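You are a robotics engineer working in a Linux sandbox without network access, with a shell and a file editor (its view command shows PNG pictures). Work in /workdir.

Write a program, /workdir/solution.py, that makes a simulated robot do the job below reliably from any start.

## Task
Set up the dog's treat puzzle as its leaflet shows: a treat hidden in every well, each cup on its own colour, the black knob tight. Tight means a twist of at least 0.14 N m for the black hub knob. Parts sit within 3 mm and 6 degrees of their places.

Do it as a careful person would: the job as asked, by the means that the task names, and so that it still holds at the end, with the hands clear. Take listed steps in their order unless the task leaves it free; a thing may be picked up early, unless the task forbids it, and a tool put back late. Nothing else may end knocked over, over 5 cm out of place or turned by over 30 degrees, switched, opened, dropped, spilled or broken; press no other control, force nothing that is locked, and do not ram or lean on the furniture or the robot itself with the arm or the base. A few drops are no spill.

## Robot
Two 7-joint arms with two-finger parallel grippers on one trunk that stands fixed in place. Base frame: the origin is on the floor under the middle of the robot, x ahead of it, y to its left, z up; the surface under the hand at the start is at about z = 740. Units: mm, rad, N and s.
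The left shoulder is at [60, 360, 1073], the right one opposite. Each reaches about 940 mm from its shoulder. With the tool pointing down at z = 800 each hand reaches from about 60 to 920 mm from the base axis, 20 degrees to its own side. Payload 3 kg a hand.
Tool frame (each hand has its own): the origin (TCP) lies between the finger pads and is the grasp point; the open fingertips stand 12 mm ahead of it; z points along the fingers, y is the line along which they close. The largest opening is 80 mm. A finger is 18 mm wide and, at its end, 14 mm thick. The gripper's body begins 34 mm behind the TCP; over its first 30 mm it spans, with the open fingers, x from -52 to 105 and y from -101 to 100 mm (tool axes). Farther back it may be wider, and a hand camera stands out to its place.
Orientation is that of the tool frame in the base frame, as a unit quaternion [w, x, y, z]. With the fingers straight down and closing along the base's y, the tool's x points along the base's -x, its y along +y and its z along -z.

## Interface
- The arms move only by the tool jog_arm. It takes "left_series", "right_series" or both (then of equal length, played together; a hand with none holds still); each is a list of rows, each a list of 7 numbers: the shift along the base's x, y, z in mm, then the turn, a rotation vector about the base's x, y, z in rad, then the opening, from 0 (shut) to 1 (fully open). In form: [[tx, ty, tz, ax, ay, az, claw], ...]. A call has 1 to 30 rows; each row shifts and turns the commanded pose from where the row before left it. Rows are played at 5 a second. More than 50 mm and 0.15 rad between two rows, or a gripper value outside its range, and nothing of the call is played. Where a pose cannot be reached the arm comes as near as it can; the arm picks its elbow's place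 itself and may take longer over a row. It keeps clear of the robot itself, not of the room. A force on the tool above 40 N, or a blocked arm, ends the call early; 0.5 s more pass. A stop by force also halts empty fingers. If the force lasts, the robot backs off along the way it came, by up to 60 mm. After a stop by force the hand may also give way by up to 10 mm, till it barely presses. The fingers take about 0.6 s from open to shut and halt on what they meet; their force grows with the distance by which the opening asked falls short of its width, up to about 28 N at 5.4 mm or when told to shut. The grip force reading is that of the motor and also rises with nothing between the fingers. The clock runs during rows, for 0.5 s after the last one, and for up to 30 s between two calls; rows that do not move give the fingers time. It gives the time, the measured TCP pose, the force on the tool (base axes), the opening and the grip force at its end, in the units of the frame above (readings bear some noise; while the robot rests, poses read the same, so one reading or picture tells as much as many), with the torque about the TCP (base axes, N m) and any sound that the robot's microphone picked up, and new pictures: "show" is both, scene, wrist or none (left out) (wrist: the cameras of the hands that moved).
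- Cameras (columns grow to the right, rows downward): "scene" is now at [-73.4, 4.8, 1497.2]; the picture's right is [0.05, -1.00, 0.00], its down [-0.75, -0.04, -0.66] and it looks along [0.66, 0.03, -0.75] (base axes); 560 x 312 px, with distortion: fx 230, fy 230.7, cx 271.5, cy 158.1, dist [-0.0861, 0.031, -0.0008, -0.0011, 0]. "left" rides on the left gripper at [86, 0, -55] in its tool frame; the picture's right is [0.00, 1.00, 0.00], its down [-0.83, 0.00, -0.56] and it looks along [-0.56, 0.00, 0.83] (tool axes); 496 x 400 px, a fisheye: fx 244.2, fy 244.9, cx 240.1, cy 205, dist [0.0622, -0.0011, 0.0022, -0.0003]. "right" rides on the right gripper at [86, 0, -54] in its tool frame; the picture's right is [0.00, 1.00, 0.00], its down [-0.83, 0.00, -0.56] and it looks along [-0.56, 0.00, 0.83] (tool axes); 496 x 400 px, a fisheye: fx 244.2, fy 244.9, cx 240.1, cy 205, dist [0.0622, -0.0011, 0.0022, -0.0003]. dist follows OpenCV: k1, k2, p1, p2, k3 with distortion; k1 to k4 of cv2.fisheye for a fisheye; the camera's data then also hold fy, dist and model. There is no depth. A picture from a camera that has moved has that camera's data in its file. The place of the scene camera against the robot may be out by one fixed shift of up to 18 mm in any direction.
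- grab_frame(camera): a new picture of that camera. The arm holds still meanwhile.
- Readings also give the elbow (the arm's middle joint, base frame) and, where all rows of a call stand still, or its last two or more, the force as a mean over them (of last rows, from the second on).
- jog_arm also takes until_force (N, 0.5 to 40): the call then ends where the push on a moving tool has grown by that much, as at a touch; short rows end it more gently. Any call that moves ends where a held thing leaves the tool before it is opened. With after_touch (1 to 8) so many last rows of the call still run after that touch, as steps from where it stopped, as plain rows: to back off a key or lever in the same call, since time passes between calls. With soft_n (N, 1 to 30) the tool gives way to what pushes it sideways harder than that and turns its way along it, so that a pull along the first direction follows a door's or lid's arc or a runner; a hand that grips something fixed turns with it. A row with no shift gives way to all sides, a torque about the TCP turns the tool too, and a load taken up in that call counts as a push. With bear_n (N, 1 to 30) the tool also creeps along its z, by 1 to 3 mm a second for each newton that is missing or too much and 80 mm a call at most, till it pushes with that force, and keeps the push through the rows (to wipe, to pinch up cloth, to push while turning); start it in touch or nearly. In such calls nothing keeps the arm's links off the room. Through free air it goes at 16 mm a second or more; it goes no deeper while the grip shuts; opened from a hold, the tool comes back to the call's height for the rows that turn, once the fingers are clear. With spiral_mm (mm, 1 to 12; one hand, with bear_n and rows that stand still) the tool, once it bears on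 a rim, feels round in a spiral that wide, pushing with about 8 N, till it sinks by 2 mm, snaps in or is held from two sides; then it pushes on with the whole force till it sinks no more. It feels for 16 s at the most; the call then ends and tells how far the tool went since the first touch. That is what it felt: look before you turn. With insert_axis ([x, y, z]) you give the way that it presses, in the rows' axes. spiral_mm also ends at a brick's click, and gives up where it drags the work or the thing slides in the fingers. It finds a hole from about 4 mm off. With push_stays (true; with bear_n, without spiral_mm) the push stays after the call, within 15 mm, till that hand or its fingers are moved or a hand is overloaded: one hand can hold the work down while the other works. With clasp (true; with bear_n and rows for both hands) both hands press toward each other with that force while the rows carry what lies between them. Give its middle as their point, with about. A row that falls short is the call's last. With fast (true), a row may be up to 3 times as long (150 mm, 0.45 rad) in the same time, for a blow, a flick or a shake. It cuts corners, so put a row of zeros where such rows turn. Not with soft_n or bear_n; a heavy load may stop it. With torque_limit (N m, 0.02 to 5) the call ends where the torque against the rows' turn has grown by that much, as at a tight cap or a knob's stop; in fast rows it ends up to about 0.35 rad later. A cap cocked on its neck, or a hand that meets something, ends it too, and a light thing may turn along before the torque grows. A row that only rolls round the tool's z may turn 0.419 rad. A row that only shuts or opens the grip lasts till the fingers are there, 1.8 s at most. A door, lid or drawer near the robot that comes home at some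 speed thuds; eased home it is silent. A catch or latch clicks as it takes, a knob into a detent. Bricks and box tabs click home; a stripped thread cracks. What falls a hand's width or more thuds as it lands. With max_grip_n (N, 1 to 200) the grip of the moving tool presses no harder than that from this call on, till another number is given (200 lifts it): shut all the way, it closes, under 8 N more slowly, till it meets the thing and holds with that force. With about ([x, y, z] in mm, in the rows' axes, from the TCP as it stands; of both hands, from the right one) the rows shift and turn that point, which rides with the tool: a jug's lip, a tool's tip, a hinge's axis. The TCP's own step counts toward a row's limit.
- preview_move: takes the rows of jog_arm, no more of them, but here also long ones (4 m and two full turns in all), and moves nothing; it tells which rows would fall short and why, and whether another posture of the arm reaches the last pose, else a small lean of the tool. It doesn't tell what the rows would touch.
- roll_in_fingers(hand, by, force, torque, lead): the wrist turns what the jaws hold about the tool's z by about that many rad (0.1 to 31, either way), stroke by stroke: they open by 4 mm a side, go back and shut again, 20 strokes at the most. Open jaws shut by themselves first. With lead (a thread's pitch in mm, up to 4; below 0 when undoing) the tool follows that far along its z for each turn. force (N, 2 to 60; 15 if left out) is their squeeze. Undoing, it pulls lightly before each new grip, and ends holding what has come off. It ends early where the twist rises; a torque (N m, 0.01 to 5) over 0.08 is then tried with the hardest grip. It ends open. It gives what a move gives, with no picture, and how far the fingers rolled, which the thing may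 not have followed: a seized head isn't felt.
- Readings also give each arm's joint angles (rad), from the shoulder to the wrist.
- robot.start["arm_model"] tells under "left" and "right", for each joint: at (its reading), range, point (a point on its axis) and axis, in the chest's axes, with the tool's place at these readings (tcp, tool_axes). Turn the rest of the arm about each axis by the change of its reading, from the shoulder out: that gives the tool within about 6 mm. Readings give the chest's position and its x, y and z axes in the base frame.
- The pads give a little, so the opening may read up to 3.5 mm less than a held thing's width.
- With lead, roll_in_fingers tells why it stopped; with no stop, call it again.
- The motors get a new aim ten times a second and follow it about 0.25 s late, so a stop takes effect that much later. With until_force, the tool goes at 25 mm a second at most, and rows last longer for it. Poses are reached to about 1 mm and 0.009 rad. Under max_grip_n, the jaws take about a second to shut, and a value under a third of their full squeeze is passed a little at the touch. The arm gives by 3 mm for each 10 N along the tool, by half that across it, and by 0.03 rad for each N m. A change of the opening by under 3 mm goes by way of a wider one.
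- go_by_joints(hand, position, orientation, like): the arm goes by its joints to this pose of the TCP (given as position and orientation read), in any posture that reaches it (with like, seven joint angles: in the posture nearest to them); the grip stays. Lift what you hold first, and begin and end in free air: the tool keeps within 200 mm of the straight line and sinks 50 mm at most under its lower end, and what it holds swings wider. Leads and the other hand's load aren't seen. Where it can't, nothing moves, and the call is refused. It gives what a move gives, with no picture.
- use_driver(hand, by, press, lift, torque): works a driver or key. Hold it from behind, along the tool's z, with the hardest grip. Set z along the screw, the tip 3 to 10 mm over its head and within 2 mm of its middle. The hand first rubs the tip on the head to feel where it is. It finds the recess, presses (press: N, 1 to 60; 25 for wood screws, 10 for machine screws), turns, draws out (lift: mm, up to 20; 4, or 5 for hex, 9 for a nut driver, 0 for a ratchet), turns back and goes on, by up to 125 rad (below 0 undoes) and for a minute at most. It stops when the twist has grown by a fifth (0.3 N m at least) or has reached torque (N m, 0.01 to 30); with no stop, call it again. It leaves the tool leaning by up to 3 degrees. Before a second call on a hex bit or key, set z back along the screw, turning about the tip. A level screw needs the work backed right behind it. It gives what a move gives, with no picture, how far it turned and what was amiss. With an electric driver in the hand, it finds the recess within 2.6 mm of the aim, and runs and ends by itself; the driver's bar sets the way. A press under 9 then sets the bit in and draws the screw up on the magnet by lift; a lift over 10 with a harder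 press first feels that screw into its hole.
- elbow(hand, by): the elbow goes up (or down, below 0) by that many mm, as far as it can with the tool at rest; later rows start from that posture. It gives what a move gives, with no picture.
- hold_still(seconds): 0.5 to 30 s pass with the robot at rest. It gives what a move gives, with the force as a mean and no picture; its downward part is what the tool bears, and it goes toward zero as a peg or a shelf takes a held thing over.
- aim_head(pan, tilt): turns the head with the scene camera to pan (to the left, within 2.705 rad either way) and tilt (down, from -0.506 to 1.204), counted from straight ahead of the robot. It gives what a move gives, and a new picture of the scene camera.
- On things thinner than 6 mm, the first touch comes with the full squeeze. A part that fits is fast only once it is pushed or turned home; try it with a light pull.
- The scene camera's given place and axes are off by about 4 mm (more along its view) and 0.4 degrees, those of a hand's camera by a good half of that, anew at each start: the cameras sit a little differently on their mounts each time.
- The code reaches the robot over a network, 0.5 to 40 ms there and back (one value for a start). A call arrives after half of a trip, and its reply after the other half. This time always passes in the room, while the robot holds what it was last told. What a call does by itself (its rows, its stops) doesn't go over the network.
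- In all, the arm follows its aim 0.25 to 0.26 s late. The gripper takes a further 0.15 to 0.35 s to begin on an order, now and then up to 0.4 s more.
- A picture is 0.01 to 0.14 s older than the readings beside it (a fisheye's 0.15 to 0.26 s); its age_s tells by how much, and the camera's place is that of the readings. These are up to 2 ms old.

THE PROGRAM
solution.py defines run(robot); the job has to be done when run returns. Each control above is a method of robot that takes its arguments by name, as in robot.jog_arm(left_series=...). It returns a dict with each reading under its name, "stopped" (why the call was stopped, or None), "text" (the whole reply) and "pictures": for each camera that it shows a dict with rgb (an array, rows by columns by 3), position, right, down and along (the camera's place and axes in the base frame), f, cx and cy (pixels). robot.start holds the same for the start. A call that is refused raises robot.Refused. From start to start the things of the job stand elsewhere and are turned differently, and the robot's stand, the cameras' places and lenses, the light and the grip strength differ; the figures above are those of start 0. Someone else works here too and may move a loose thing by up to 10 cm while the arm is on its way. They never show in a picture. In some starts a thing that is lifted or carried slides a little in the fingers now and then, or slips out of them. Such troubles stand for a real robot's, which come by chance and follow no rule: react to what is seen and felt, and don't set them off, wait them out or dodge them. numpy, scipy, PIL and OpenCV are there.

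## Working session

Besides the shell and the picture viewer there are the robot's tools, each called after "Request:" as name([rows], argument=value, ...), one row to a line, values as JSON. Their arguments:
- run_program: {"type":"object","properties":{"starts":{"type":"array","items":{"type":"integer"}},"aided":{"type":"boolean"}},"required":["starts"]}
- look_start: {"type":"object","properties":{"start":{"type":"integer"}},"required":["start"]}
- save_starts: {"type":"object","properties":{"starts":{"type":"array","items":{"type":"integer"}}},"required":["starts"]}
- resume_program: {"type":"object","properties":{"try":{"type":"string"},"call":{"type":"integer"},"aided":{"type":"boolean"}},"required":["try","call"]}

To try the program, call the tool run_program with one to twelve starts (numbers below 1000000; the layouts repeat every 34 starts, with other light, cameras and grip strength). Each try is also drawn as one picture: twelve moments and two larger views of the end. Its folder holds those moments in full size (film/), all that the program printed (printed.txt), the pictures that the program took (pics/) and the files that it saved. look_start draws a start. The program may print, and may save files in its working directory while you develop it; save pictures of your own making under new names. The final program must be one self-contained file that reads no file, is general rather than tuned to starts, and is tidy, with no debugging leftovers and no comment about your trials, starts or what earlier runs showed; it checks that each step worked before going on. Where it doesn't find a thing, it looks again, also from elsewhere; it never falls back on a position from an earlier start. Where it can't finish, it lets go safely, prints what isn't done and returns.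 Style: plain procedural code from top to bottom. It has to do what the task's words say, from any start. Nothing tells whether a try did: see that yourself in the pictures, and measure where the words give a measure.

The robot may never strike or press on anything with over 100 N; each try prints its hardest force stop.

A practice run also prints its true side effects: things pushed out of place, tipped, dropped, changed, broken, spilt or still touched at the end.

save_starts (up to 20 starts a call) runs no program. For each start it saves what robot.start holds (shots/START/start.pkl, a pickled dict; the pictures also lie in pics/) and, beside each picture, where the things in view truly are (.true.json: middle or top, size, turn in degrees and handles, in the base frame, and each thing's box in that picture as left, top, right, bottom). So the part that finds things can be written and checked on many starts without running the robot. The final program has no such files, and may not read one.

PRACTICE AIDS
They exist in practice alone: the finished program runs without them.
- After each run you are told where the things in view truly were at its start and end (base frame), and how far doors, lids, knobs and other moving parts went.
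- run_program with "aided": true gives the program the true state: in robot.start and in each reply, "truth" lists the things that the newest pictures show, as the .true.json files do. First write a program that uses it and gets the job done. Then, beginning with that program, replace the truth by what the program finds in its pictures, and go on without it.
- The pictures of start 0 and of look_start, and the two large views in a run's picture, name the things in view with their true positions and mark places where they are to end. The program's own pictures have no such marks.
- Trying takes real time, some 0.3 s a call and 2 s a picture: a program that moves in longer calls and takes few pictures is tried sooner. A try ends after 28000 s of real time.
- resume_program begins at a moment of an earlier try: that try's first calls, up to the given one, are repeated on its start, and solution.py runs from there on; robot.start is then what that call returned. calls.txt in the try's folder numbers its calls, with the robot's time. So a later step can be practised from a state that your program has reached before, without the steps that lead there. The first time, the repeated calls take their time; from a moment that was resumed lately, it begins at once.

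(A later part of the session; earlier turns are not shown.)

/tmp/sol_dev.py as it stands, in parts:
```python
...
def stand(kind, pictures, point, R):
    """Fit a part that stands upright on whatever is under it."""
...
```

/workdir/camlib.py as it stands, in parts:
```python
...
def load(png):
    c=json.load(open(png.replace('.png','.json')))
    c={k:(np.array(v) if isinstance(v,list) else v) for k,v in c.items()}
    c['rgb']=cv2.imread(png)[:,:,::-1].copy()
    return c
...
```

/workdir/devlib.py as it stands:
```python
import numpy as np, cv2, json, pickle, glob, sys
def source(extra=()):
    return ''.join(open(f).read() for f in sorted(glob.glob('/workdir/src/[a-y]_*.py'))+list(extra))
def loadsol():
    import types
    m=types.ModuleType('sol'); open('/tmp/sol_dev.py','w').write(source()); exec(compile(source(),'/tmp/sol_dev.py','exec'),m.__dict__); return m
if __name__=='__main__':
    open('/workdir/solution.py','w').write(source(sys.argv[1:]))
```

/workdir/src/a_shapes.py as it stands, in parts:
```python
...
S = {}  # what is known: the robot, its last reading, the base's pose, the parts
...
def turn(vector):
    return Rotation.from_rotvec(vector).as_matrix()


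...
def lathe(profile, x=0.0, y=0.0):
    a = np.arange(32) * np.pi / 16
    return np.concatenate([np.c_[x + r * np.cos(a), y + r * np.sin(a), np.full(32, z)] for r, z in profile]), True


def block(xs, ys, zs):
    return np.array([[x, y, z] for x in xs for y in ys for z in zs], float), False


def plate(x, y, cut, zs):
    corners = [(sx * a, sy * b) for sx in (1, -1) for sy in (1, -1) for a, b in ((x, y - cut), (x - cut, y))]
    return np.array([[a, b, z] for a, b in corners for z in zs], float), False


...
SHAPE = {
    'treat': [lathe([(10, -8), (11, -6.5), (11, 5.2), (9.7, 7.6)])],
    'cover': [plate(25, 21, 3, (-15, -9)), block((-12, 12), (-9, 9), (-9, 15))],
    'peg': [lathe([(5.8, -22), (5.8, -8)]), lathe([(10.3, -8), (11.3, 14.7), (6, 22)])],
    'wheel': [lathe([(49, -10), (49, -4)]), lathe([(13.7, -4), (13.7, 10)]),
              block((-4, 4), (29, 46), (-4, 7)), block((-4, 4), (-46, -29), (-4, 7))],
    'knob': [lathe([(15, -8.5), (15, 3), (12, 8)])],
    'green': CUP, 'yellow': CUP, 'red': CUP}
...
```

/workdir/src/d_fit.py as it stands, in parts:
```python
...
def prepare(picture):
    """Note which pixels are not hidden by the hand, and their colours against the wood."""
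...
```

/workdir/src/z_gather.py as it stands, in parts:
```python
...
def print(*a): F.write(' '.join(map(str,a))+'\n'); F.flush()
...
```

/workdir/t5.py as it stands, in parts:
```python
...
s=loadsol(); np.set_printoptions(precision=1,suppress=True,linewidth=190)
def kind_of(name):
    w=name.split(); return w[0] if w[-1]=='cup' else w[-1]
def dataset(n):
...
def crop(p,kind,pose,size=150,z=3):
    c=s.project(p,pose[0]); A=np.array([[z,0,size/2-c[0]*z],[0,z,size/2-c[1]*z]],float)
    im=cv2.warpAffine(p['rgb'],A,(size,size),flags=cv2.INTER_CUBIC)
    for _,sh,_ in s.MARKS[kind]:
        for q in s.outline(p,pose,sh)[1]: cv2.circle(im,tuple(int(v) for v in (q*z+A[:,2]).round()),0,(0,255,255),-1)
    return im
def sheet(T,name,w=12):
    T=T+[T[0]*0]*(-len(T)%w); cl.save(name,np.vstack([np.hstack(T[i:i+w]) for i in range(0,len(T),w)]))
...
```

```bash
cd /workdir; cat src/d_fit.py src/e_find.py; cat src/z_gather.py
```

```text
# ---------------------------------------------------------------- colours and outlines

# Limits of log(red / green), log(blue / green) and log brightness, each against the wood's.
COLOUR = dict(treat=((0.24, 0.85), (-0.5, 0.45), (-9, -0.2)), cover=((0.24, 9), (-9, -0.35), (-9, 9)),
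              peg=((-0.4, 0.08), (0.16, 0.6), (-0.45, 9)), wheel=((0.0, 9), (0.6, 9), (-9, 9)),
              knob=((-0.45, 0.3), (-0.4, 0.62), (-9, -0.45)), green=((-9, -0.35), (-9, 0.2), (-9, 9)),
              yellow=((-0.35, 0.33), (-9, -0.3), (-9, 9)), red=((0.62, 9), (-0.5, 0.6), (-1.5, 9)))


def pixel_grid(picture, step=1):
    rows, columns = picture['rgb'].shape[:2]
    return np.stack(np.meshgrid(np.arange(0, columns, step), np.arange(0, rows, step)), -1)


def hit(picture, pixels, height):
    """Where the rays of pixels meet a level plane (far away if they don't)."""
    ray, eye = rays(picture, pixels), picture['pose'][0]
    return eye + ray * ((height - eye[2]) / np.minimum(ray[..., 2], -1e-3))[..., None]


def silhouette(picture, solids, margin=0):
    """The pixels that solids cover."""
    mask = np.zeros(picture['rgb'].shape[:2], np.uint8)
    for pose, piece in solids:
        if np.all(to_local(picture['pose'], to_world(pose, piece[0]))[:, 2] > -100):
            pixels = rim(picture, pose, piece[0], 4)[1]
            cv2.fillPoly(mask, [np.round(pixels).astype(np.int32)], 1)
    return cv2.dilate(mask, np.ones((2 * margin + 1, 2 * margin + 1))) > 0


def prepare(picture):
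    """Note which pixels are not hidden by the hand, and their colours against the wood."""
    pixels = pixel_grid(picture)
    middle = (pixels - [picture['cx'], picture['cy']]) / picture['f']
    fingers = [(picture['tool'], block((-10, 10), (s * picture['opening'] / 2, s * (picture['opening'] / 2 + t)), zs))
               for s in (1, -1) for t, zs in ((17, (12, -12)), (28, (-12, -40)))]
    picture['free'] = (norm(middle, axis=-1) < 1.15) & (middle[..., 1] < 0.7 - 0.17 * middle[..., 0] ** 2)
    picture['free'] &= ~silhouette(picture, fingers, 3)
    logs = np.log(cv2.GaussianBlur(picture['rgb'].astype(np.float32), (0, 0), 0.7) + 6)
    ratios = np.stack([logs[..., 0] - logs[..., 1], logs[..., 2] - logs[..., 1], logs.max(2)], -1)
    at = to_local(S['bench'], hit(picture, pixels[::4, ::4], S['bench'][0][2] + BOARD_Z))
    wood = picture['free'][::4, ::4] & (np.abs(at[..., 0] + 150) < 290) & (np.abs(at[..., 1]) < 400)
    wood &= np.abs(ratios[::4, ::4, 1] + 0.45) < 0.35
    if wood.sum() > 300:
        S['wood'][picture['hand']] = np.median(ratios[::4, ::4][wood], 0)
    picture['colour'] = ratios - S['wood'][picture['hand']]
    picture['light'] = (picture['rgb'].astype(np.float32) / 255) ** 2.2
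    picture['cues'] = {'rail': picture['light'][..., 0], 'hole': -picture['light'][..., 2]}


def cue(picture, kind):
    """An image that is high on things of this kind: from 0 to 1 for the parts."""
    if kind not in picture['cues']:
        low, high = np.array(COLOUR[kind], np.float32).T
        margin = np.minimum(picture['colour'] - low, high - picture['colour']) / np.float32([0.2, 0.2, 0.5])
        if kind == 'knob':  # shadows on wood are dark too, but less blue
            margin[..., 2] = np.minimum(margin[..., 2], (2 * picture['colour'][..., 1] - picture['colour'][..., 2] - 1.4) / 0.6)
        picture['cues'][kind] = np.clip(margin.min(2) + 0.5, 0, 1)
    return picture['cues'][kind]


def rim(picture, pose, corners, spacing):
    """Points along the outline of a convex piece, with their pixels and outward normals."""
    sight = to_world(pose, corners) - picture['pose'][0]
    ahead = sight.mean(0) / norm(sight.mean(0))
    across = np.cross(ahead, picture['pose'][1][:, 1])
    flat = np.c_[sight @ across, sight @ np.cross(ahead, across)] / np.maximum(sight @ ahead, 1)[:, None]
    loop = corners[cv2.convexHull(1000 * flat.astype(np.float32), returnPoints=False)[:, 0]]
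    loop = np.vstack([loop, loop[:1]])
    lengths = np.r_[0, np.cumsum(norm(np.diff(project(picture, to_world(pose, loop)), axis=0), axis=1))]
    steps = np.linspace(0, lengths[-1], max(8, int(lengths[-1] / spacing)), endpoint=False)
    points = np.stack([np.interp(steps, lengths, loop[:, k]) for k in range(3)], 1)
    pixels = project(picture, to_world(pose, points))
    normals = (np.roll(pixels, -1, 0) - np.roll(pixels, 1, 0)) @ [[0, -1], [1, 0]]
    normals *= np.sign(np.sum(normals * (pixels - pixels.mean(0)))) / (norm(normals, axis=1, keepdims=True) + 1e-9)
    return points, pixels, normals


def outline(picture, pose, shape, hidden=None):
    """The points of a shape's outline that are in plain view, with their pixels and outward normals."""
    rims = [rim(picture, pose, piece[0], 2.5) for piece in shape]
    found = []
    for points, pixels, normals in rims:
        at = np.round(pixels + 1.5 * normals).astype(int)
        keep = np.all((at > 3) & (at < np.array(picture['free'].shape[::-1]) - 4), axis=1)
        for mask in [picture['free']] + ([] if hidden is None else [~hidden]):
            keep[keep] = mask[at[keep, 1], at[keep, 0]]
        for _, other, _ in rims:
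            if other is not pixels:
                near = keep & np.all((at > other.min(0)) & (at < other.max(0)), axis=1)
                loop = other.astype(np.float32)
                keep[near] = [cv2.pointPolygonTest(loop, (int(u), int(v)), False) < 0 for u, v in at[near]]
        found.append((points[keep], pixels[keep], normals[keep]))
    return [np.concatenate(column) for column in zip(*found)]


def slopes(image, pixels, normals, offsets):
    """How fast an image falls outward, at these offsets along each normal."""
    at = (pixels[:, None] + normals[:, None] * np.r_[offsets[0] - 1, offsets[0] - 0.5, offsets, offsets[-1] + 0.5,
                                                     offsets[-1] + 1][:, None]).astype(np.float32)
    line = cv2.remap(image, at, None, cv2.INTER_LINEAR, borderMode=cv2.BORDER_REPLICATE)
    return (line[:, :-4] + line[:, 1:-3] - line[:, 3:-1] - line[:, 4:]) / 3


def peaks(strength, offsets, reach):
    """The offset of the peak in each row, near ones preferred, and its height."""
    rows = np.arange(len(strength))
    best = np.argmax((strength * np.exp(-0.5 * (offsets / reach) ** 2))[:, 2:-2], 1) + 2
    best += np.argmax(np.stack([strength[rows, best + k] for k in (-1, 0, 1)]), 0) - 1
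    before, top, after = (strength[rows, best + k] for k in (-1, 0, 1))
    return offsets[best] + 0.25 * np.clip((after - before) / (2 * top - before - after + 1e-9), -2, 2), top


def edges(picture, kind, pixels, normals, reach):
    """How far out along each normal the edge of a thing lies, and how clear it is (0 to 1)."""
    offsets = np.arange(-reach - 1, reach + 1.1, 0.5)
    found, top = peaks(slopes(cue(picture, kind), pixels, normals, offsets), offsets, reach)
    if kind not in COLOUR:
        return found, np.clip(top / (0.3 * np.percentile(top, 75) + 0.002), 0, 1)
    if reach <= 3 and kind in S.get('fine', ()):
        near = np.arange(-2.5, 2.6, 0.5)
        change = norm(slopes(picture['light'] ** S.get('gam', 0.7), pixels + normals * found[:, None], normals, near), axis=2)
        found = found + peaks(change, near, 1.5)[0]
    return found, np.clip(top / 0.12 - 0.25, 0, 1)


def fit(pictures, features, start, spread, reaches, axes=np.eye(3), mount_spread=None):
    """Move a thing from the pose start till its outlines lie on the pictures' edges.

    features lists (kind of cue, shape, 1 or -1 for a gap in the thing). spread tells how far the thing may be from start, along and about
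    the axes. With mount_spread the camera's mounting is fitted as well.
    Returns the pose, for each picture the share of the outline that fits, and the mounting's correction.
    """
    spread = np.r_[spread, S.get('swell', 0.4), [] if mount_spread is None else mount_spread]
    x = np.zeros(len(spread))

    def state(x):
        pose = start[0] + axes @ x[:3], turn(axes @ x[3:6]) @ start[1]
        if mount_spread is None:
            return pose, pictures, None
        mount = x[7:10], turn(x[10:])
        return pose, [dict(picture, pose=compose(picture['pose'], mount)) for picture in pictures], mount

    def misses(x):
        pose, views, _ = state(x)
        return np.concatenate([np.sum((project(views[k], to_world(pose, points)) - edge) * normals, 1) + x[6]
                               for k, points, edge, normals, _ in seen])

    for reach in reaches:
        pose, views, _ = state(x)
        seen = []
        for k, view in enumerate(views):
            for kind, shape, sign in features:
                points, pixels, normals = outline(view, pose, shape, view.get('hidden'))
                normals = normals * sign
                if len(points):
                    offset, clear = edges(view, kind, pixels, normals, reach)
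                    seen.append((k, points, pixels + normals * offset[:, None], normals, clear))
        if not seen:
            return start, np.zeros(len(pictures)), None
        clear = np.concatenate([entry[4] for entry in seen])
        miss = misses(x)
        slope = np.stack([misses(x + step) - miss for step in np.diag(spread * 1e-3)], 1) * 1e3
        change = np.zeros(len(x))
        for _ in range(3):
            weight = 0.3 * clear / (1 + ((miss + slope @ change) / max(0.6, reach / 3)) ** 2)
            change = -np.linalg.solve(slope.T @ (slope * weight[:, None]) + np.eye(len(x)),
                                      slope.T @ (weight * miss) + x / spread)
        x = x + change * spread
    good = clear * np.exp(-0.5 * (misses(x) / 1.2) ** 2)
    which = np.concatenate([np.full(len(entry[1]), entry[0]) for entry in seen])
    pose, _, mount = state(x)
    return pose, np.array([good[which == k].sum() / max(np.sum(which == k), 12) for k in range(len(pictures))]), mount


BASE_MARKS = [
    ('rail', [block((-12, 85), (y + 15 * s, y + 27 * s), [10.7]) for y in (TRACK_Y, -TRACK_Y) for s in (1, -1)], 1),
    ('hole', RINGS + [lathe([(14.5, 0)], *at) for at in OPEN_WELLS] + [lathe([(6.8, 0)], *at) for at in PEG_HOLES], 1)]
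MARKS = {kind: [(kind, shape, 1)] for kind, shape in SHAPE.items()}
MARKS['wheel'].append(('wheel', [lathe([(12.3, -7)], x) for x in (29, -29)], -1))


# ---------------------------------------------------------------- finding the parts

AREA = dict(treat=(130, 900), cover=(900, 4500), peg=(170, 1400), wheel=(3000, 11000), knob=(250, 1400),
            green=(600, 3000), yellow=(600, 3000), red=(600, 3000))  # of a part's patch in a picture, in mm2
FIXED = 1e-4


def in_view(picture, point, radius):
    """Whether a ball lies wholly in the free part of a picture."""
    ring = point + radius * grid([-0.7, 0.7], [-0.7, 0.7], [0]) @ picture['pose'][1].T
    at = np.round(project(picture, np.vstack([ring, point]))).astype(int)
    inside = np.all(at >= 0) and np.all(at < picture['free'].shape[::-1])
    return bool(inside and picture['free'][at[:, 1], at[:, 0]].all())


def spots(picture, kind):
    """The rough places of the patches in a picture that may be parts of this kind."""
    mask = (cue(picture, kind) > 0.5) & picture['free']
    alike = [(part['pose'], piece) for part in S['parts'] if part['set'] and part['kind'] == kind
             for piece in SHAPE[kind]] + [(compose(S['bench'], LEAFLET_POSE), block((0, 315), (-211, 211), [0]))]
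    if kind == 'peg':
        alike += [(S['base'], piece) for piece in RAILS + [POST]]
    mask = (mask & ~silhouette(picture, alike, 2)).astype(np.uint8)
    mask = cv2.morphologyEx(cv2.morphologyEx(mask, cv2.MORPH_CLOSE, np.ones((3, 3))), cv2.MORPH_OPEN, np.ones((4, 4)))
    count, _, stats, middles = cv2.connectedComponentsWithStats(mask)
    found = []
    for area, middle in zip(stats[1:, 4], middles[1:]):
        for level in (0, BOARD_Z, TABLE_Z):
            point = hit(picture, middle, S['bench'][0][2] + level + HEIGHT[kind] / 2)
            if floor_at(point) > S['bench'][0][2] + level - 4:
                break
        area = area * (norm(point - picture['pose'][0]) / picture['f']) ** 2
        on_table = distance(to_local(S['bench'], point) * [1, 1, 0] - 50 * Z, TABLE) < 12
        if on_table and AREA[kind][0] < area < 2 * AREA[kind][1]:
            found.append(point)
    return found


def attitudes(kind):
    """Ways in which a part may stand, and ways in which it may lean or lie."""
    yaws = np.arange(4) * np.pi / 4 if kind in ('cover', 'wheel') else [0]
    standing = [turn(Z * yaw) for yaw in yaws]
    tilts = dict(treat=(45, 90), peg=(88,), wheel=(180,), cover=(90, 180)).get(kind, (35, 90, 180))
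    fallen = [turn(Z * way * np.pi / 3) @ turn(Y * tilt * DEG) for tilt in tilts
              for way in range(3 if tilt == 180 or (kind, tilt) == ('treat', 90) else 6)]
    return standing, fallen


def stand(kind, pictures, point, R):
    """Fit a part that stands upright on whatever is under it."""
    for reaches in ((9, 6, 4), (3, 2, 2)):
        point = np.array([*point[:2], floor_at(point) + HEIGHT[kind] / 2])
        spin = 0.5 if kind in ('cover', 'wheel') else FIXED
        (point, R), shares, _ = fit(pictures, MARKS[kind], (point, R), [10, 10, 0.5, FIXED, FIXED, spin], reaches)
    return (point, R), shares


def measure(kind, pictures, point):
    """The pose of a part near a point, and for each picture the share of its outline that fits."""
    standing, fallen = attitudes(kind)
    pose, shares = max((stand(kind, pictures, point, R) for R in standing), key=lambda found: found[1].mean())
    if len(pictures) > 1 or shares.mean() < 0.7:
        free = [10, 10, 10 if len(pictures) > 1 else 3] + [0.4] * 3
        starts = [pose] + [(point, R) for R in standing + (fallen if shares.mean() < 0.88 else [])]
        tries = [fit(pictures, MARKS[kind], start, free, (9, 6, 4, 3)) for start in starts]
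        tries = sorted(tries, key=lambda found: -found[1].mean())[:3]
        other, better, _ = max((fit(pictures, MARKS[kind], found[0], free, (3, 2, 2)) for found in tries),
                               key=lambda found: found[1].mean())
        if better.mean() > shares.mean() + (0.03 if tilt_of(other) > 7 * DEG else 0.1):
            pose, shares = other, better
    return pose, shares


def crossing(pictures, points):
    """The point nearest to the lines from each picture's camera through its point."""
    A, b = 0.01 * np.eye(3), 0.01 * np.mean(points, 0)
    for picture, point in zip(pictures, points):
        ray = (point - picture['pose'][0]) / norm(point - picture['pose'][0])
        across = np.eye(3) - np.outer(ray, ray)
        A, b = A + across, b + across @ point
    return np.linalg.solve(A, b)


def find_parts(pictures, middle, radius, kinds=SHAPE):
    """The loose parts that the pictures show within radius of middle."""
    parts = []
    for kind in kinds:
        seen = [(k, point) for k, picture in enumerate(pictures) for point in spots(picture, kind)
                if norm((point - middle)[:2]) < radius and in_view(picture, point, WIDTH[kind] / 2)]
        while seen:
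            group = {}
            for k, point in sorted(seen, key=lambda entry: norm(entry[1] - seen[0][1])):
                if k not in group and norm(point - seen[0][1]) < 8 + 0.7 * WIDTH[kind]:
                    group[k] = point
            seen = [(k, point) for k, point in seen if group.get(k) is not point]
            best = sorted(group, key=lambda k: norm(pictures[k]['pose'][0] - group[k]))[:3]
            views = [pictures[k] for k in best]
            pose, shares = measure(kind, views, crossing(views, [group[k] for k in best]))
            if shares.mean() > 0.45:
                parts.append(dict(kind=kind, pose=pose, share=shares.min(), views=views, set=False))
    parts.sort(key=lambda part: -part['share'] - 0.1 * len(part['views']))
    return [part for k, part in enumerate(parts) if all(norm(part['pose'][0] - p['pose'][0]) > 16 for p in parts[:k])]

import pickle, time, json
LOG=[]
F=open('log.txt','w')
def print(*a): F.write(' '.join(map(str,a))+'\n'); F.flush()
def keep(tag,p,extra=None):
    if p is None: print('no view',tag); return
    q={k:v for k,v in p.items()}; q['tag']=tag; q['extra']=extra; q['truth']=S.get('truth'); q['joints']=S['reading'][p['hand']+'_joint angles']; LOG.append(q)
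def look(hand):
    r=S['robot'].grab_frame(camera=hand); picture=dict(r['pictures'][hand])
    T=r.get('truth'); S['truth']=T['things'] if isinstance(T,dict) else T
    picture.update(hand=hand, tool=tool(hand), opening=S['reading'][hand + '_grip_width'])
    picture['pose'] = compose(given_pose(picture), S['mount'][hand])
    return picture
def kind_of(name):
    w=name.split(); return w[0] if w[-1]=='cup' else w[-1]
def run(robot):
    t0=time.time()
    S.update(robot=robot,reading=robot.start,opening=dict(left=80,right=80),held=dict(left=None,right=None),working=None,parts=[],mount={h:(np.zeros(3),np.eye(3)) for h in HANDS})
    p=dict(robot.start['pictures']['left']); p['pose']=given_pose(p); S['base']=S['bench']=base_from_above(p); B=S['base'][0]
    T=robot.start['truth']; T=T['things'] if isinstance(T,dict) else T
    things=[]
    def add(T):
        for t in T:
            if kind_of(t['name']) in SHAPE and not any(u['name']==t['name'] and norm(np.subtract(u['centre'],t['centre']))<5 for u in things): things.append(t)
    add(T); park('right')
    for hand in HANDS:
        s=SIDE[hand]
        for wrist,lean,span,aim in ((45*s,0,260,.45),(100*s,0,190,.6),(20*s,.4,210,.4),(-20*s,0,180,.5),(-80*s,0,190,.6),(-130*s,.3,200,.5)):
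            pose=view_pose(hand,B,span,wrist*DEG,lean,(-aim,0,1))
            pose=shifted(pose,-turn(Z*bearing(hand,B))@X*max(0,20-spare_reach(hand,pose)))
            ok=in_reach(hand,pose) and gaps(to_world(pose,hand_points(60)),obstacles()).min()>22 and can_follow(hand,route(hand,pose))
            if ok: ok=travel(hand,pose,60); keep('cal',look(hand))
            print(hand,'cal',wrist,ok,round(spare_reach(hand,pose)),S['reading']['time'],S['reading'][hand+'_joint angles'])
        for x in (30,-140,-310):
            pose=(B+[x,200*s,200],DOWN); ok=travel(hand,pose,60); keep('survey',look(hand)); add(S['truth']); print(hand,'survey',x,ok,S['reading']['time'])
        mine=[t for t in things if (t['centre'][1]-B[1])*s>0]
        treats=sorted([t for t in mine if 'treat' in t['name']],key=lambda t:-t['tilt'])[:2]
        for t in sorted(treats+[t for t in mine if 'treat' not in t['name']],key=lambda t:t['centre'][0]):
            c=np.array(t['centre'],float); a=look_at(hand,c); keep('close',a,t); b=look_at(hand,c,[a] if a else []); keep('close',b,t)
            if kind_of(t['name']) in('peg','cover','knob'):
                pose=(np.array([c[0],c[1],max(812,c[2]+55)]),turn(Z*bearing(hand,c))@DOWN)
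                if in_reach(hand,pose) and gaps(to_world(pose,hand_points(45)),obstacles()).min()>20: travel(hand,pose,45); keep('close',look(hand),t)
            print(hand,t['name'],t['centre'],S['reading']['time'],S['reading'][hand+'_joint angles'],S['reading']['stopped'])
    if False:
        park('right')
        for yaw,zs in ((0,(930,1000)),(90,(950,)),(180,(950,))):
            move('right',(np.array([480.,-80,950]),turn(Z*yaw*DEG)@DOWN))
            for z in zs:
                move('left',(np.array([480.,170,z]),turn(-X*.8)@turn(-Z*90*DEG)@DOWN),rest=2); keep('hand',look('left'),tool('right'))
    pickle.dump(LOG,open('log.pkl','wb')); print('pictures',len(LOG),'real',time.time()-t0)
```

```bash
cd /workdir; cat t5.py; cat t7.py; cat t4.py; cat lay.py truthlib.py; ls start0/pics shots/0 shots/0/pics; cat start0/pics/000_left.json
```

```text
from devlib import *; from lay import base
import time, os, camlib as cl
s=loadsol(); np.set_printoptions(precision=1,suppress=True,linewidth=190)
def kind_of(name):
    w=name.split(); return w[0] if w[-1]=='cup' else w[-1]
def dataset(n):
    L=pickle.load(open(f'data/g{n}.pkl','rb')); b=np.r_[base(n%34),775]; s.S.update(wood={},parts=[]); B=(b,np.eye(3)); s.S['bench']=s.S['base']=B
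    f=f'data/m{n}.pkl'
    if not os.path.exists(f):
        M={}
        for h in s.HANDS:
            P=[p for p in L if p['tag'] in('cal','survey') and p['hand']==h][:8]
            for p in P: s.prepare(p)
            B2,q,m=s.fit(P,s.BASE_MARKS,B,[10,10,5,1e-6,1e-6,.05],(8,5,3,2,2),mount_spread=[3]*3+[.006]*3); M[h]=(B2,m)
            print(n,h,B2[0]-b,np.degrees(s.lean_and_yaw(B2[1])[1]).round(2))
        pickle.dump(M,open(f,'wb'))
    M=pickle.load(open(f,'rb'))
    for p in L: p['pose']=s.compose(p['pose'],M[p['hand']][1])
    return L,M
def crop(p,kind,pose,size=150,z=3):
    c=s.project(p,pose[0]); A=np.array([[z,0,size/2-c[0]*z],[0,z,size/2-c[1]*z]],float)
    im=cv2.warpAffine(p['rgb'],A,(size,size),flags=cv2.INTER_CUBIC)
    for _,sh,_ in s.MARKS[kind]:
        for q in s.outline(p,pose,sh)[1]: cv2.circle(im,tuple(int(v) for v in (q*z+A[:,2]).round()),0,(0,255,255),-1)
    return im
def sheet(T,name,w=12):
    T=T+[T[0]*0]*(-len(T)%w); cl.save(name,np.vstack([np.hstack(T[i:i+w]) for i in range(0,len(T),w)]))
ALL=(69,70,73,75,77,82,83,90,95,96,100,101)
if __name__=='__main__':
    for a in sys.argv[1:]: exec(a)
    E={}; bad=[]; t0=time.time()
    for n in ALL:
        L,M=dataset(n); C=[p for p in L if p['tag']=='close']; G={}
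        for p in C: G.setdefault(id(p['extra']),[]).append(p)
        for P in G.values():
            t=P[0]['extra']; k=kind_of(t['name']); P=P[:2]
            t=min([u for u in P[-1]['truth'] if u['name']==t['name']] or [t],key=lambda u:np.linalg.norm(np.subtract(u['centre'],t['centre']))); c=np.array(t['centre'])
            s.S['bench']=s.S['base']=M[P[0]['hand']][0]
            for p in P: s.prepare(p)
            F=s.find_parts(P,c,30,[k])
            if not F: print(n,k,c,'NOT FOUND',[s.spots(p,k) for p in P]); bad+=[crop(p,k,(c,np.eye(3)),160,2) for p in P]; continue
            f=min(F,key=lambda f:np.linalg.norm(f['pose'][0]-c)); e=f['pose'][0]-c; tl=np.degrees(s.tilt_of(f['pose'])); 
            if k=='treat': tl=min(tl,180-tl)
            dy=s.wrap(np.degrees(s.lean_and_yaw(f['pose'][1])[1])-t['yaw']-90,180) if k in('cover','wheel') else 0
            E.setdefault((k if k not in('red','green') else 'rg',t['tilt']>3),[]).append([*e,tl-t['tilt'],dy,f['share']])
            if np.linalg.norm(e)>2.2 or abs(tl-t['tilt'])>5 or abs(dy)>4 or f['share']<.6 or len(f['views'])<2:
                print(n,k,c,e,'tilt',t['tilt'],round(tl),'dy',round(dy),'q',f['share'].round(2),len(f['views'])); bad+=[crop(p,k,f['pose'],160,2) for p in P]
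    np.set_printoptions(precision=2)
    for k,v in sorted(E.items()): print(k,len(v),np.median(v,0),np.std(v,0))
    if bad: sheet(bad,'view/a.png')
    print(time.time()-t0)
from t5 import *
np.set_printoptions(precision=2)
EX=[]
for n in ALL:
    L,M=dataset(n); G={}
    for p in L:
        if p['tag']=='close': G.setdefault(id(p['extra']),[]).append(p)
    for P in G.values():
        t=P[0]['extra']; k=kind_of(t['name'])
        t=min([u for u in P[-1]['truth'] if u['name']==t['name']] or [t],key=lambda u:np.linalg.norm(np.subtract(u['centre'],t['centre']))); c=np.array(t['centre'],float)
        if t['tilt']>1: continue
        s.S['bench']=s.S['base']=M[P[0]['hand']][0]
        for p in P:
            s.prepare(p); s.cue(p,k); p['cues']={k:p['cues'][k]}; del p['colour'],p['rgb']; p['light']=p['light'].astype(np.float16)
        EX.append((k,P,c,t['yaw'],s.S['base']))
s.S['swell']=1e-3
for fine in ((),tuple(s.SHAPE)):
  s.S['fine']=fine; R={}; E={}
  for k,P,c,yaw,B in EX:
    s.S['bench']=s.S['base']=B; P=[dict(p,light=p['light'].astype(np.float32)) for p in P]
    pose,q=s.stand(k,P,c,s.turn(s.Z*(yaw+90)*s.DEG)); 
    singles=[s.stand(k,[p],c,pose[1])[0][0][:2] for p in P]
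    E.setdefault(k,[]).append([*(pose[0]-c)[:2],q.mean(),np.linalg.norm(np.std(singles,0))])
    for p in P:
        pts,px,nn=s.outline(p,pose,s.SHAPE[k]); o,w=s.edges(p,k,px,nn,3); o=o*np.linalg.norm(p['pose'][0]-c)/p['f']
        for a,v,ww in zip(pts,o,w):
            if ww>.6:
                key=(k if k not in('red','green') else 'rg',int(round(a[2]/4)*4))
                if k=='cover': key+=('c' if (abs(a[0])>21 and abs(a[1])>17) or (a[2]>-8 and abs(a[0])>10 and abs(a[1])>7) else 'x' if abs(a[0]) in(25,12) else 'y',)
                R.setdefault(key,[]).append(v)
  print('fine',bool(fine))
  for k in sorted({k[0] for k in R}): print(k,' '.join(f"{''.join(map(str,q[1:]))}:{np.median(v):.1f}~{np.median(np.abs(v-np.median(v))):.1f}" for q,v in sorted(R.items()) if q[0]==k and len(v)>40))
  for k,v in E.items(): print(k,np.std(v,0)[:2],np.mean(v,0)[2:],np.min(v,0)[2].round(2))
from devlib import *; from lay import base
import time
s=loadsol(); np.set_printoptions(precision=2,suppress=True,linewidth=190)
cal=pickle.load(open('data/cal.pkl','rb')); PP={}; RES={}
names=['rail%d'%k for k in range(4)]+['G','Y','R','wL','wR','cL','cR','hL','hR']
pieces=[('rail',p) for p in s.BASE_MARKS[0][1]]+[('hole',p) for p in s.BASE_MARKS[1][1]]
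for n in (69,70,73,83,95,101):
    L=pickle.load(open(f'data/g{n}.pkl','rb')); b=np.r_[base(n%34),775]; s.S['wood']={}; B=(b,np.eye(3)); s.S['bench']=s.S['base']=B
    for h in s.HANDS:
        P=[p for p in L if p['tag'] in('cal','survey') and p['hand']==h][:8]
        for p in P: s.prepare(p)
        _,q,m=s.fit(P,s.BASE_MARKS,B,[1e-4]*3+[1e-7]*3,(8,5,3,2,2),mount_spread=[3]*3+[.01]*3)
        V=[dict(p,pose=s.compose(p['pose'],m)) for p in P]; D=[]
        for k,p in enumerate(V):
            b2,_,_=s.fit([p],s.BASE_MARKS,B,[3,3,1e-3,1e-7,1e-7,1e-7],(2,2)); d=b2[0]-b
            mv=p['tool'][0]-V[k-1]['tool'][0]; D.append(np.round(d[:2],1).tolist())
        print(n,h[0],m[0],np.degrees(s.turn_vector(m[1])),D)
        for nm,(kind,pc) in zip(names,pieces):
            if nm in('wL','wR'): continue
            mid=pc[0].mean(0); b2,q,_=s.fit(V[:6],[(kind,[(pc[0]-mid,pc[1])])],(b+mid,np.eye(3)),[3,3,3,1e-7,1e-7,1e-7],(2,2)); RES.setdefault(nm,[]).append(np.r_[b2[0]-b-mid,q.mean()])
for k,v in RES.items(): print(k,np.mean(v,0),np.std(v,0))
from truthlib import *
import numpy as np
def base(i):
    if i%34==15: return np.array([705.,102.])
    T=truth(i)
    for t in T:
        if 'base' in t['name']: return np.array(t['centre'][:2])
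    w=[t for t in T if 'wheel' in t['name']]
    return np.array(w[0]['centre'][:2])-[55,250] if w else None
if __name__=='__main__':
  for i in range(34):
    T=truth(i); b=base(i); s=f"{i} n={len(T)} b={b} "
    for t in T:
        c=np.array(t['centre']); r=c[:2]-b
        d=np.hypot(c[0]-60,c[1]+360*(1 if r[1]<0 else -1))
        if r[0]>90 or t['tilt']>3 or d>760: s+=f"| {t['name'].split()[-1]} {r[0]:.0f},{r[1]:.0f} t{t['tilt']}"+(f" d{d:.0f}" if d>760 else '')
    print(s)
import json,glob,pickle
def truth(i):
    out=[]
    for c in ['scene','right','left']:
        for t in json.load(open(f'/workdir/shots/{i}/pics/000_{c}.true.json'))['things']:
            if not any(o['name']==t['name'] and o.get('centre')==t.get('centre') for o in out): out.append(t)
    return out
shots/0:
pics
start.pkl

shots/0/pics:
000_left.json
000_left.png
000_left.true.json
000_right.json
000_right.png
000_right.true.json
000_scene.json
000_scene.png
000_scene.true.json

start0/pics:
000_left.json
000_left.png
000_right.json
000_right.png
000_scene.json
000_scene.png
{"position": [467.0, 352.0, 1107.4], "right": [0.001, 1.0, -0.0002], "down": [0.8271, -0.0006, 0.5621], "along": [0.5621, -0.0006, -0.8271], "f": 244.2, "cx": 240.1, "cy": 205.0, "fy": 244.9, "dist": [0.0622, -0.0011, 0.0022, -0.0003], "model": "fisheye", "age_s": 0.235}
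```

View /workdir/start0/pics/000_scene.png

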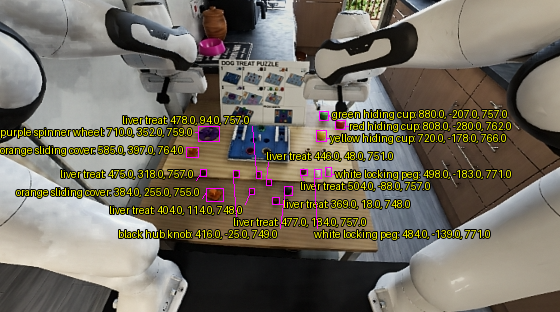

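View /workdir/start0/pics/000_left.png

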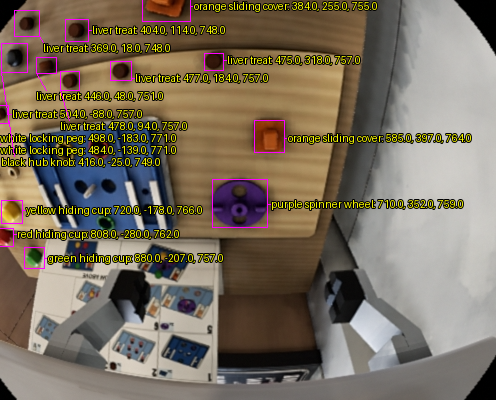

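```bash
cd /workdir; ls -la old; python3 lay.py; python3 - <<'E'
import json
T=json.load(open('shots/0/pics/000_left.true.json'))
print({k:(v if k!='things' else None) for k,v in T.items()})
for t in T['things'][:20]: print(t)
E
```

```text
total 60
drwxr-xr-x  2 agent agent 4096 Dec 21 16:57 .
drwxr-xr-x 10 agent agent 4096 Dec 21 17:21 ..
-rw-r--r--  1 agent agent 1152 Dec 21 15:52 fit1.py
-rw-r--r--  1 agent agent 1174 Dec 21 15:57 fit2.py
-rw-r--r--  1 agent agent 2931 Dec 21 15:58 fit3.py
-rw-r--r--  1 agent agent  196 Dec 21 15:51 mountL0.pkl
-rw-r--r--  1 agent agent  196 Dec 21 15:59 mountR0.pkl
-rw-r--r--  1 agent agent 1112 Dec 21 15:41 x1.py
-rw-r--r--  1 agent agent 1895 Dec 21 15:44 x2.py
-rw-r--r--  1 agent agent 1314 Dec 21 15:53 x3.py
-rw-r--r--  1 agent agent 2398 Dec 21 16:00 x4.py
-rw-r--r--  1 agent agent 2020 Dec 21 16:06 x5.py
-rw-r--r--  1 agent agent 2958 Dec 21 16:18 x6.py
-rw-r--r--  1 agent agent 2236 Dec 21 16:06 xbase.py
-rw-r--r--  1 agent agent  848 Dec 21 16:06 xhelp.py
0 n=16 b=[655. 102.] | treat -209,-54 t90| cup 153,-382 t15| cup 225,-309 t0 d834
1 n=16 b=[655.   2.] | treat -208,145 t90| peg 128,-268 t0| peg 127,-325 t87
2 n=16 b=[705.  52.] | peg 123,-415 t0 d768| knob 140,-259 t36 d800
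3 n=16 b=[755.  52.] | treat -205,44 t34| cup 65,-205 t0 d788| cup 65,-355 t0 d762| peg 130,-340 t0 d828
4 n=16 b=[655.   2.] | treat -213,65 t90| cup 242,-395 t0 d838| peg 218,-278 t0 d817
5 n=16 b=[655.  52.] | treat -209,-166 t90| treat -209,-289 t53| cup 149,-365 t17| knob 128,-285 t0
6 n=16 b=[755.   2.] | cup 65,-205 t0 d776| cup 65,-280 t0 d764| peg 123,-333 t0 d819
7 n=16 b=[655. -48.] | treat -206,-100 t32| cup 197,-336 t0 d792| cover 150,286 t13
8 n=16 b=[705.  52.] | treat -205,71 t34| cup 145,-288 t20 d800| cup 151,-381 t16 d797
9 n=16 b=[755. 152.] | treat -208,-108 t90| cup 148,-334 t18 d862| cup 65,-355 t0 d776| cover -218,126 t10| cover -210,197 t13
10 n=16 b=[655. 152.] | treat -211,72 t90| treat -213,-96 t90| cup 232,-277 t0 d860| cup 231,-381 t0 d836
11 n=16 b=[705.   2.] | treat -208,154 t90| cup -208,-239 t17| cup 149,-354 t17 d794| cup 145,-250 t20 d798| peg 141,-419 t0 d788
12 n=16 b=[705.   2.] | cup 195,-308 t0 d842| cover -202,265 t22
13 n=16 b=[705.   2.] | cup 151,-364 t15 d796| cup 153,-290 t14 d801| cover -219,85 t10
14 n=16 b=[705.  52.] | treat 151,260 t90 d797| cup 145,-372 t20 d791| cover -217,169 t11| cover -202,270 t17| peg 166,-262 t87 d825| knob -205,-122 t26
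15 n=16 b=[705. 102.] | cup 216,-310 t0 d874| cup 149,-266 t17 d818| wheel -203,111 t9| knob -205,-213 t25
16 n=16 b=[655.  52.] | cup 150,-319 t16
17 n=16 b=[655.   2.] | cup 152,-271 t15| cup 133,-335 t0
18 n=16 b=[655.  52.] | cup 150,-337 t16| cover -212,261 t12| peg 138,-418 t0
19 n=16 b=[755.  52.] | treat -216,67 t90| treat -215,-104 t90| cup 150,-360 t16 d847| cup 65,-355 t0 d762
20 n=16 b=[655.  52.] | cup 150,-344 t17| cover -206,152 t14
21 n=16 b=[755. 102.] | treat -209,-119 t51| cup 65,-280 t0 d781| cup 129,-345 t0 d832
22 n=16 b=[655. -48.] | treat -212,45 t90| cup 163,-298 t0| peg -238,-38 t87
23 n=16 b=[655. -48.] | cup 237,-302 t0 d832
24 n=16 b=[655.   2.] | treat -209,-97 t90| cup 224,-296 t0 d822| cover -212,207 t12| peg 161,-281 t0 d760
25 n=16 b=[705. -48.] | cup 191,-267 t0 d837| cover -203,262 t16
26 n=16 b=[705. 152.] | cup 130,-362 t0 d789| peg 142,-299 t0 d815
27 n=16 b=[705. 102.] | treat -207,40 t90| cup 152,-332 t15 d808| peg 172,-258 t0 d842
28 n=16 b=[755. 102.] | cup 65,-205 t0 d802| cup 151,-299 t16 d862| cup 65,-355 t0 d767| cover -220,252 t11| knob -205,-154 t25
29 n=16 b=[705. 152.] | cup 65,-205 t0 d774| cover -210,109 t12
30 n=16 b=[705.   2.] | cup 154,-373 t14 d799| peg 165,-289 t0 d813
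31 n=16 b=[655.  52.] | cover 190,268 t0 d786| peg 149,-306 t0
32 n=16 b=[705.   2.] | treat -208,247 t90| treat -205,65 t34| treat -205,-39 t34| peg 222,-367 t0 d867
33 n=16 b=[705. -48.] | cover -219,176 t10| peg 248,-259 t0 d895| cover -211,258 t13| peg 133,-366 t0 d780
{'time_s': 0.0, 'things': None}
{'name': 'liver treat', 'centre': [369.0, 18.0, 748.0], 'size': [22.0, 22.0, 16.0], 'yaw': 26.0, 'tilt': 0, 'foot_top_z': [740.0, 755.0], 'box': [14, 10, 39, 36]}
{'name': 'liver treat', 'centre': [504.0, -88.0, 757.0], 'size': [22.0, 22.0, 16.0], 'yaw': -47.0, 'tilt': 0, 'foot_top_z': [749.0, 764.0], 'box': [-8, 105, 8, 123]}
{'name': 'liver treat', 'centre': [446.0, 48.0, 751.0], 'size': [22.0, 22.0, 16.0], 'yaw': -89.0, 'tilt': 90, 'foot_top_z': [738.0, 763.0], 'box': [36, 57, 56, 73]}
{'name': 'liver treat', 'centre': [404.0, 114.0, 748.0], 'size': [22.0, 22.0, 16.0], 'yaw': -31.0, 'tilt': 0, 'foot_top_z': [740.0, 755.0], 'box': [65, 19, 88, 41]}
{'name': 'liver treat', 'centre': [477.0, 184.0, 757.0], 'size': [22.0, 22.0, 16.0], 'yaw': -15.0, 'tilt': 0, 'foot_top_z': [749.0, 764.0], 'box': [110, 61, 131, 80]}
{'name': 'liver treat', 'centre': [475.0, 318.0, 757.0], 'size': [22.0, 22.0, 16.0], 'yaw': -25.0, 'tilt': 0, 'foot_top_z': [749.0, 764.0], 'box': [204, 53, 223, 70]}
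{'name': 'liver treat', 'centre': [478.0, 94.0, 757.0], 'size': [22.0, 22.0, 16.0], 'yaw': 144.0, 'tilt': 0, 'foot_top_z': [749.0, 764.0], 'box': [60, 71, 79, 90]}
{'name': 'red hiding cup', 'centre': [808.0, -280.0, 762.0], 'size': [44.0, 44.0, 34.0], 'yaw': 22.0, 'tilt': 15, 'foot_top_z': [738.0, 786.0], 'box': [-5, 228, 13, 246]}
{'name': 'yellow hiding cup', 'centre': [720.0, -178.0, 766.0], 'size': [44.0, 44.0, 34.0], 'yaw': -90.0, 'tilt': 0, 'foot_top_z': [749.0, 783.0], 'box': [1, 200, 22, 223]}
{'name': 'green hiding cup', 'centre': [880.0, -207.0, 757.0], 'size': [44.0, 44.0, 34.0], 'yaw': -149.0, 'tilt': 0, 'foot_top_z': [740.0, 774.0], 'box': [24, 247, 44, 268]}
{'name': 'orange sliding cover', 'centre': [384.0, 255.0, 755.0], 'size': [42.0, 50.0, 30.0], 'yaw': 160.0, 'tilt': 0, 'foot_top_z': [740.0, 770.0], 'box': [142, -23, 190, 21]}
{'name': 'white locking peg', 'centre': [498.0, -183.0, 771.0], 'size': [23.0, 23.0, 44.0], 'yaw': -158.0, 'tilt': 0, 'foot_top_z': [749.0, 793.0], 'box': [-44, 113, -23, 132]}
{'name': 'orange sliding cover', 'centre': [585.0, 397.0, 764.0], 'size': [42.0, 50.0, 30.0], 'yaw': -90.0, 'tilt': 0, 'foot_top_z': [749.0, 779.0], 'box': [254, 120, 284, 152]}
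{'name': 'white locking peg', 'centre': [484.0, -139.0, 771.0], 'size': [23.0, 23.0, 44.0], 'yaw': 2.0, 'tilt': 0, 'foot_top_z': [749.0, 793.0], 'box': [-36, 100, -12, 122]}
{'name': 'purple spinner wheel', 'centre': [710.0, 352.0, 759.0], 'size': [98.0, 95.0, 20.0], 'yaw': -90.0, 'tilt': 0, 'foot_top_z': [749.0, 769.0], 'box': [212, 179, 267, 227]}
{'name': 'black hub knob', 'centre': [416.0, -25.0, 749.0], 'size': [30.0, 30.0, 17.0], 'yaw': 2.0, 'tilt': 0, 'foot_top_z': [740.0, 757.0], 'box': [1, 43, 27, 72]}
```

```bash
cd /workdir; python3 - <<'E'
import re
a=open('src/a_shapes.py').read()
a=a.replace("""    'treat': [lathe([(10, -8), (11, -6.5), (11, 5.2), (9.7, 7.6)])],
    'cover': [plate(25, 21, 3, (-15, -9)), block((-12, 12), (-9, 9), (-9, 15))],
    'peg': [lathe([(5.8, -22), (5.8, -8)]), lathe([(10.3, -8), (11.3, 14.7), (6, 22)])],""",
"""    'treat': [lathe([(10, -8), (11, -6.5), (11, 5.0), (9.5, 7.4)])],
    'cover': [plate([(24.8, 20.8, -15), (24.8, 20.8, -9)], 4), plate([(12, 9, -9), (12, 9, 10.5), (9.5, 6.5, 14.5)], 2)],
    'peg': [lathe([(5.8, -22), (5.8, -8)]), lathe([(10.6, -8), (11.3, 14.7), (6, 22)])],""")
a=a.replace("""def plate(x, y, cut, zs):
    corners = [(sx * a, sy * b) for sx in (1, -1) for sy in (1, -1) for a, b in ((x, y - cut), (x - cut, y))]
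    return np.array([[a, b, z] for a, b in corners for z in zs], float), False""",
"""def plate(profile, cut):
    return np.array([[sx * a, sy * b, z] for x, y, z in profile for sx in (1, -1) for sy in (1, -1)
                     for a, b in ((x, y - cut), (x - cut, y))], float), False""")
a=a.replace("lathe([(15, -8.5), (15, 3), (12, 8)])","lathe([(15, -8.5), (15, 2.6), (11.6, 7.6)])")
open('src/a_shapes.py','w').write(a)
d=open('src/d_fit.py').read()
d=d.replace("if reach <= 3 and kind in S.get('fine', ()):","if reach <= 3:").replace("S.get('gam', 0.7)","0.7")
open('src/d_fit.py','w').write(d)
E
cat > t8.py <<'E'
from t5 import *
T=[]
for n in (69,73,83):
    L,M=dataset(n); G={}
    for p in L:
        if p['tag']=='close' and kind_of(p['extra']['name']) in('cover','peg','knob'): G.setdefault(id(p['extra']),[]).append(p)
    for P in G.values():
        t=P[0]['extra']; k=kind_of(t['name'])
        t=min([u for u in P[-1]['truth'] if u['name']==t['name']] or [t],key=lambda u:np.linalg.norm(np.subtract(u['centre'],t['centre']))); c=np.array(t['centre'],float)
        if t['tilt']>1: continue
        s.S['bench']=s.S['base']=M[P[0]['hand']][0]
        for p in P: s.prepare(p)
        pose,q=s.stand(k,P,c,s.turn(s.Z*(t['yaw']+90)*s.DEG)); print(k,q)
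        T+=[crop(p,k,pose,260,3) for p in P[-1:]+P[:1]]
sheet(T[:30],'view/a.png',6)
E
python3 t8.py
```

```text
cover [0.6 0.8 0.7]
cover [0.4 0.6 0.9]
knob [0.9 0.9 0.9]
peg [0.6 0.8 0.7]
cover [0.5 0.6 0.5]
cover [0.5 0.7 0.8]
peg [0.9 0.8 0.8]
peg [0.9 0.8 0.8]
knob [0.9 0.9 0.9]
cover [0.7 0.8 0.7]
cover [0.6 0.7 0.6]
peg [0.9 0.8 0.9]
peg [0.8 0.8 0.7]
```

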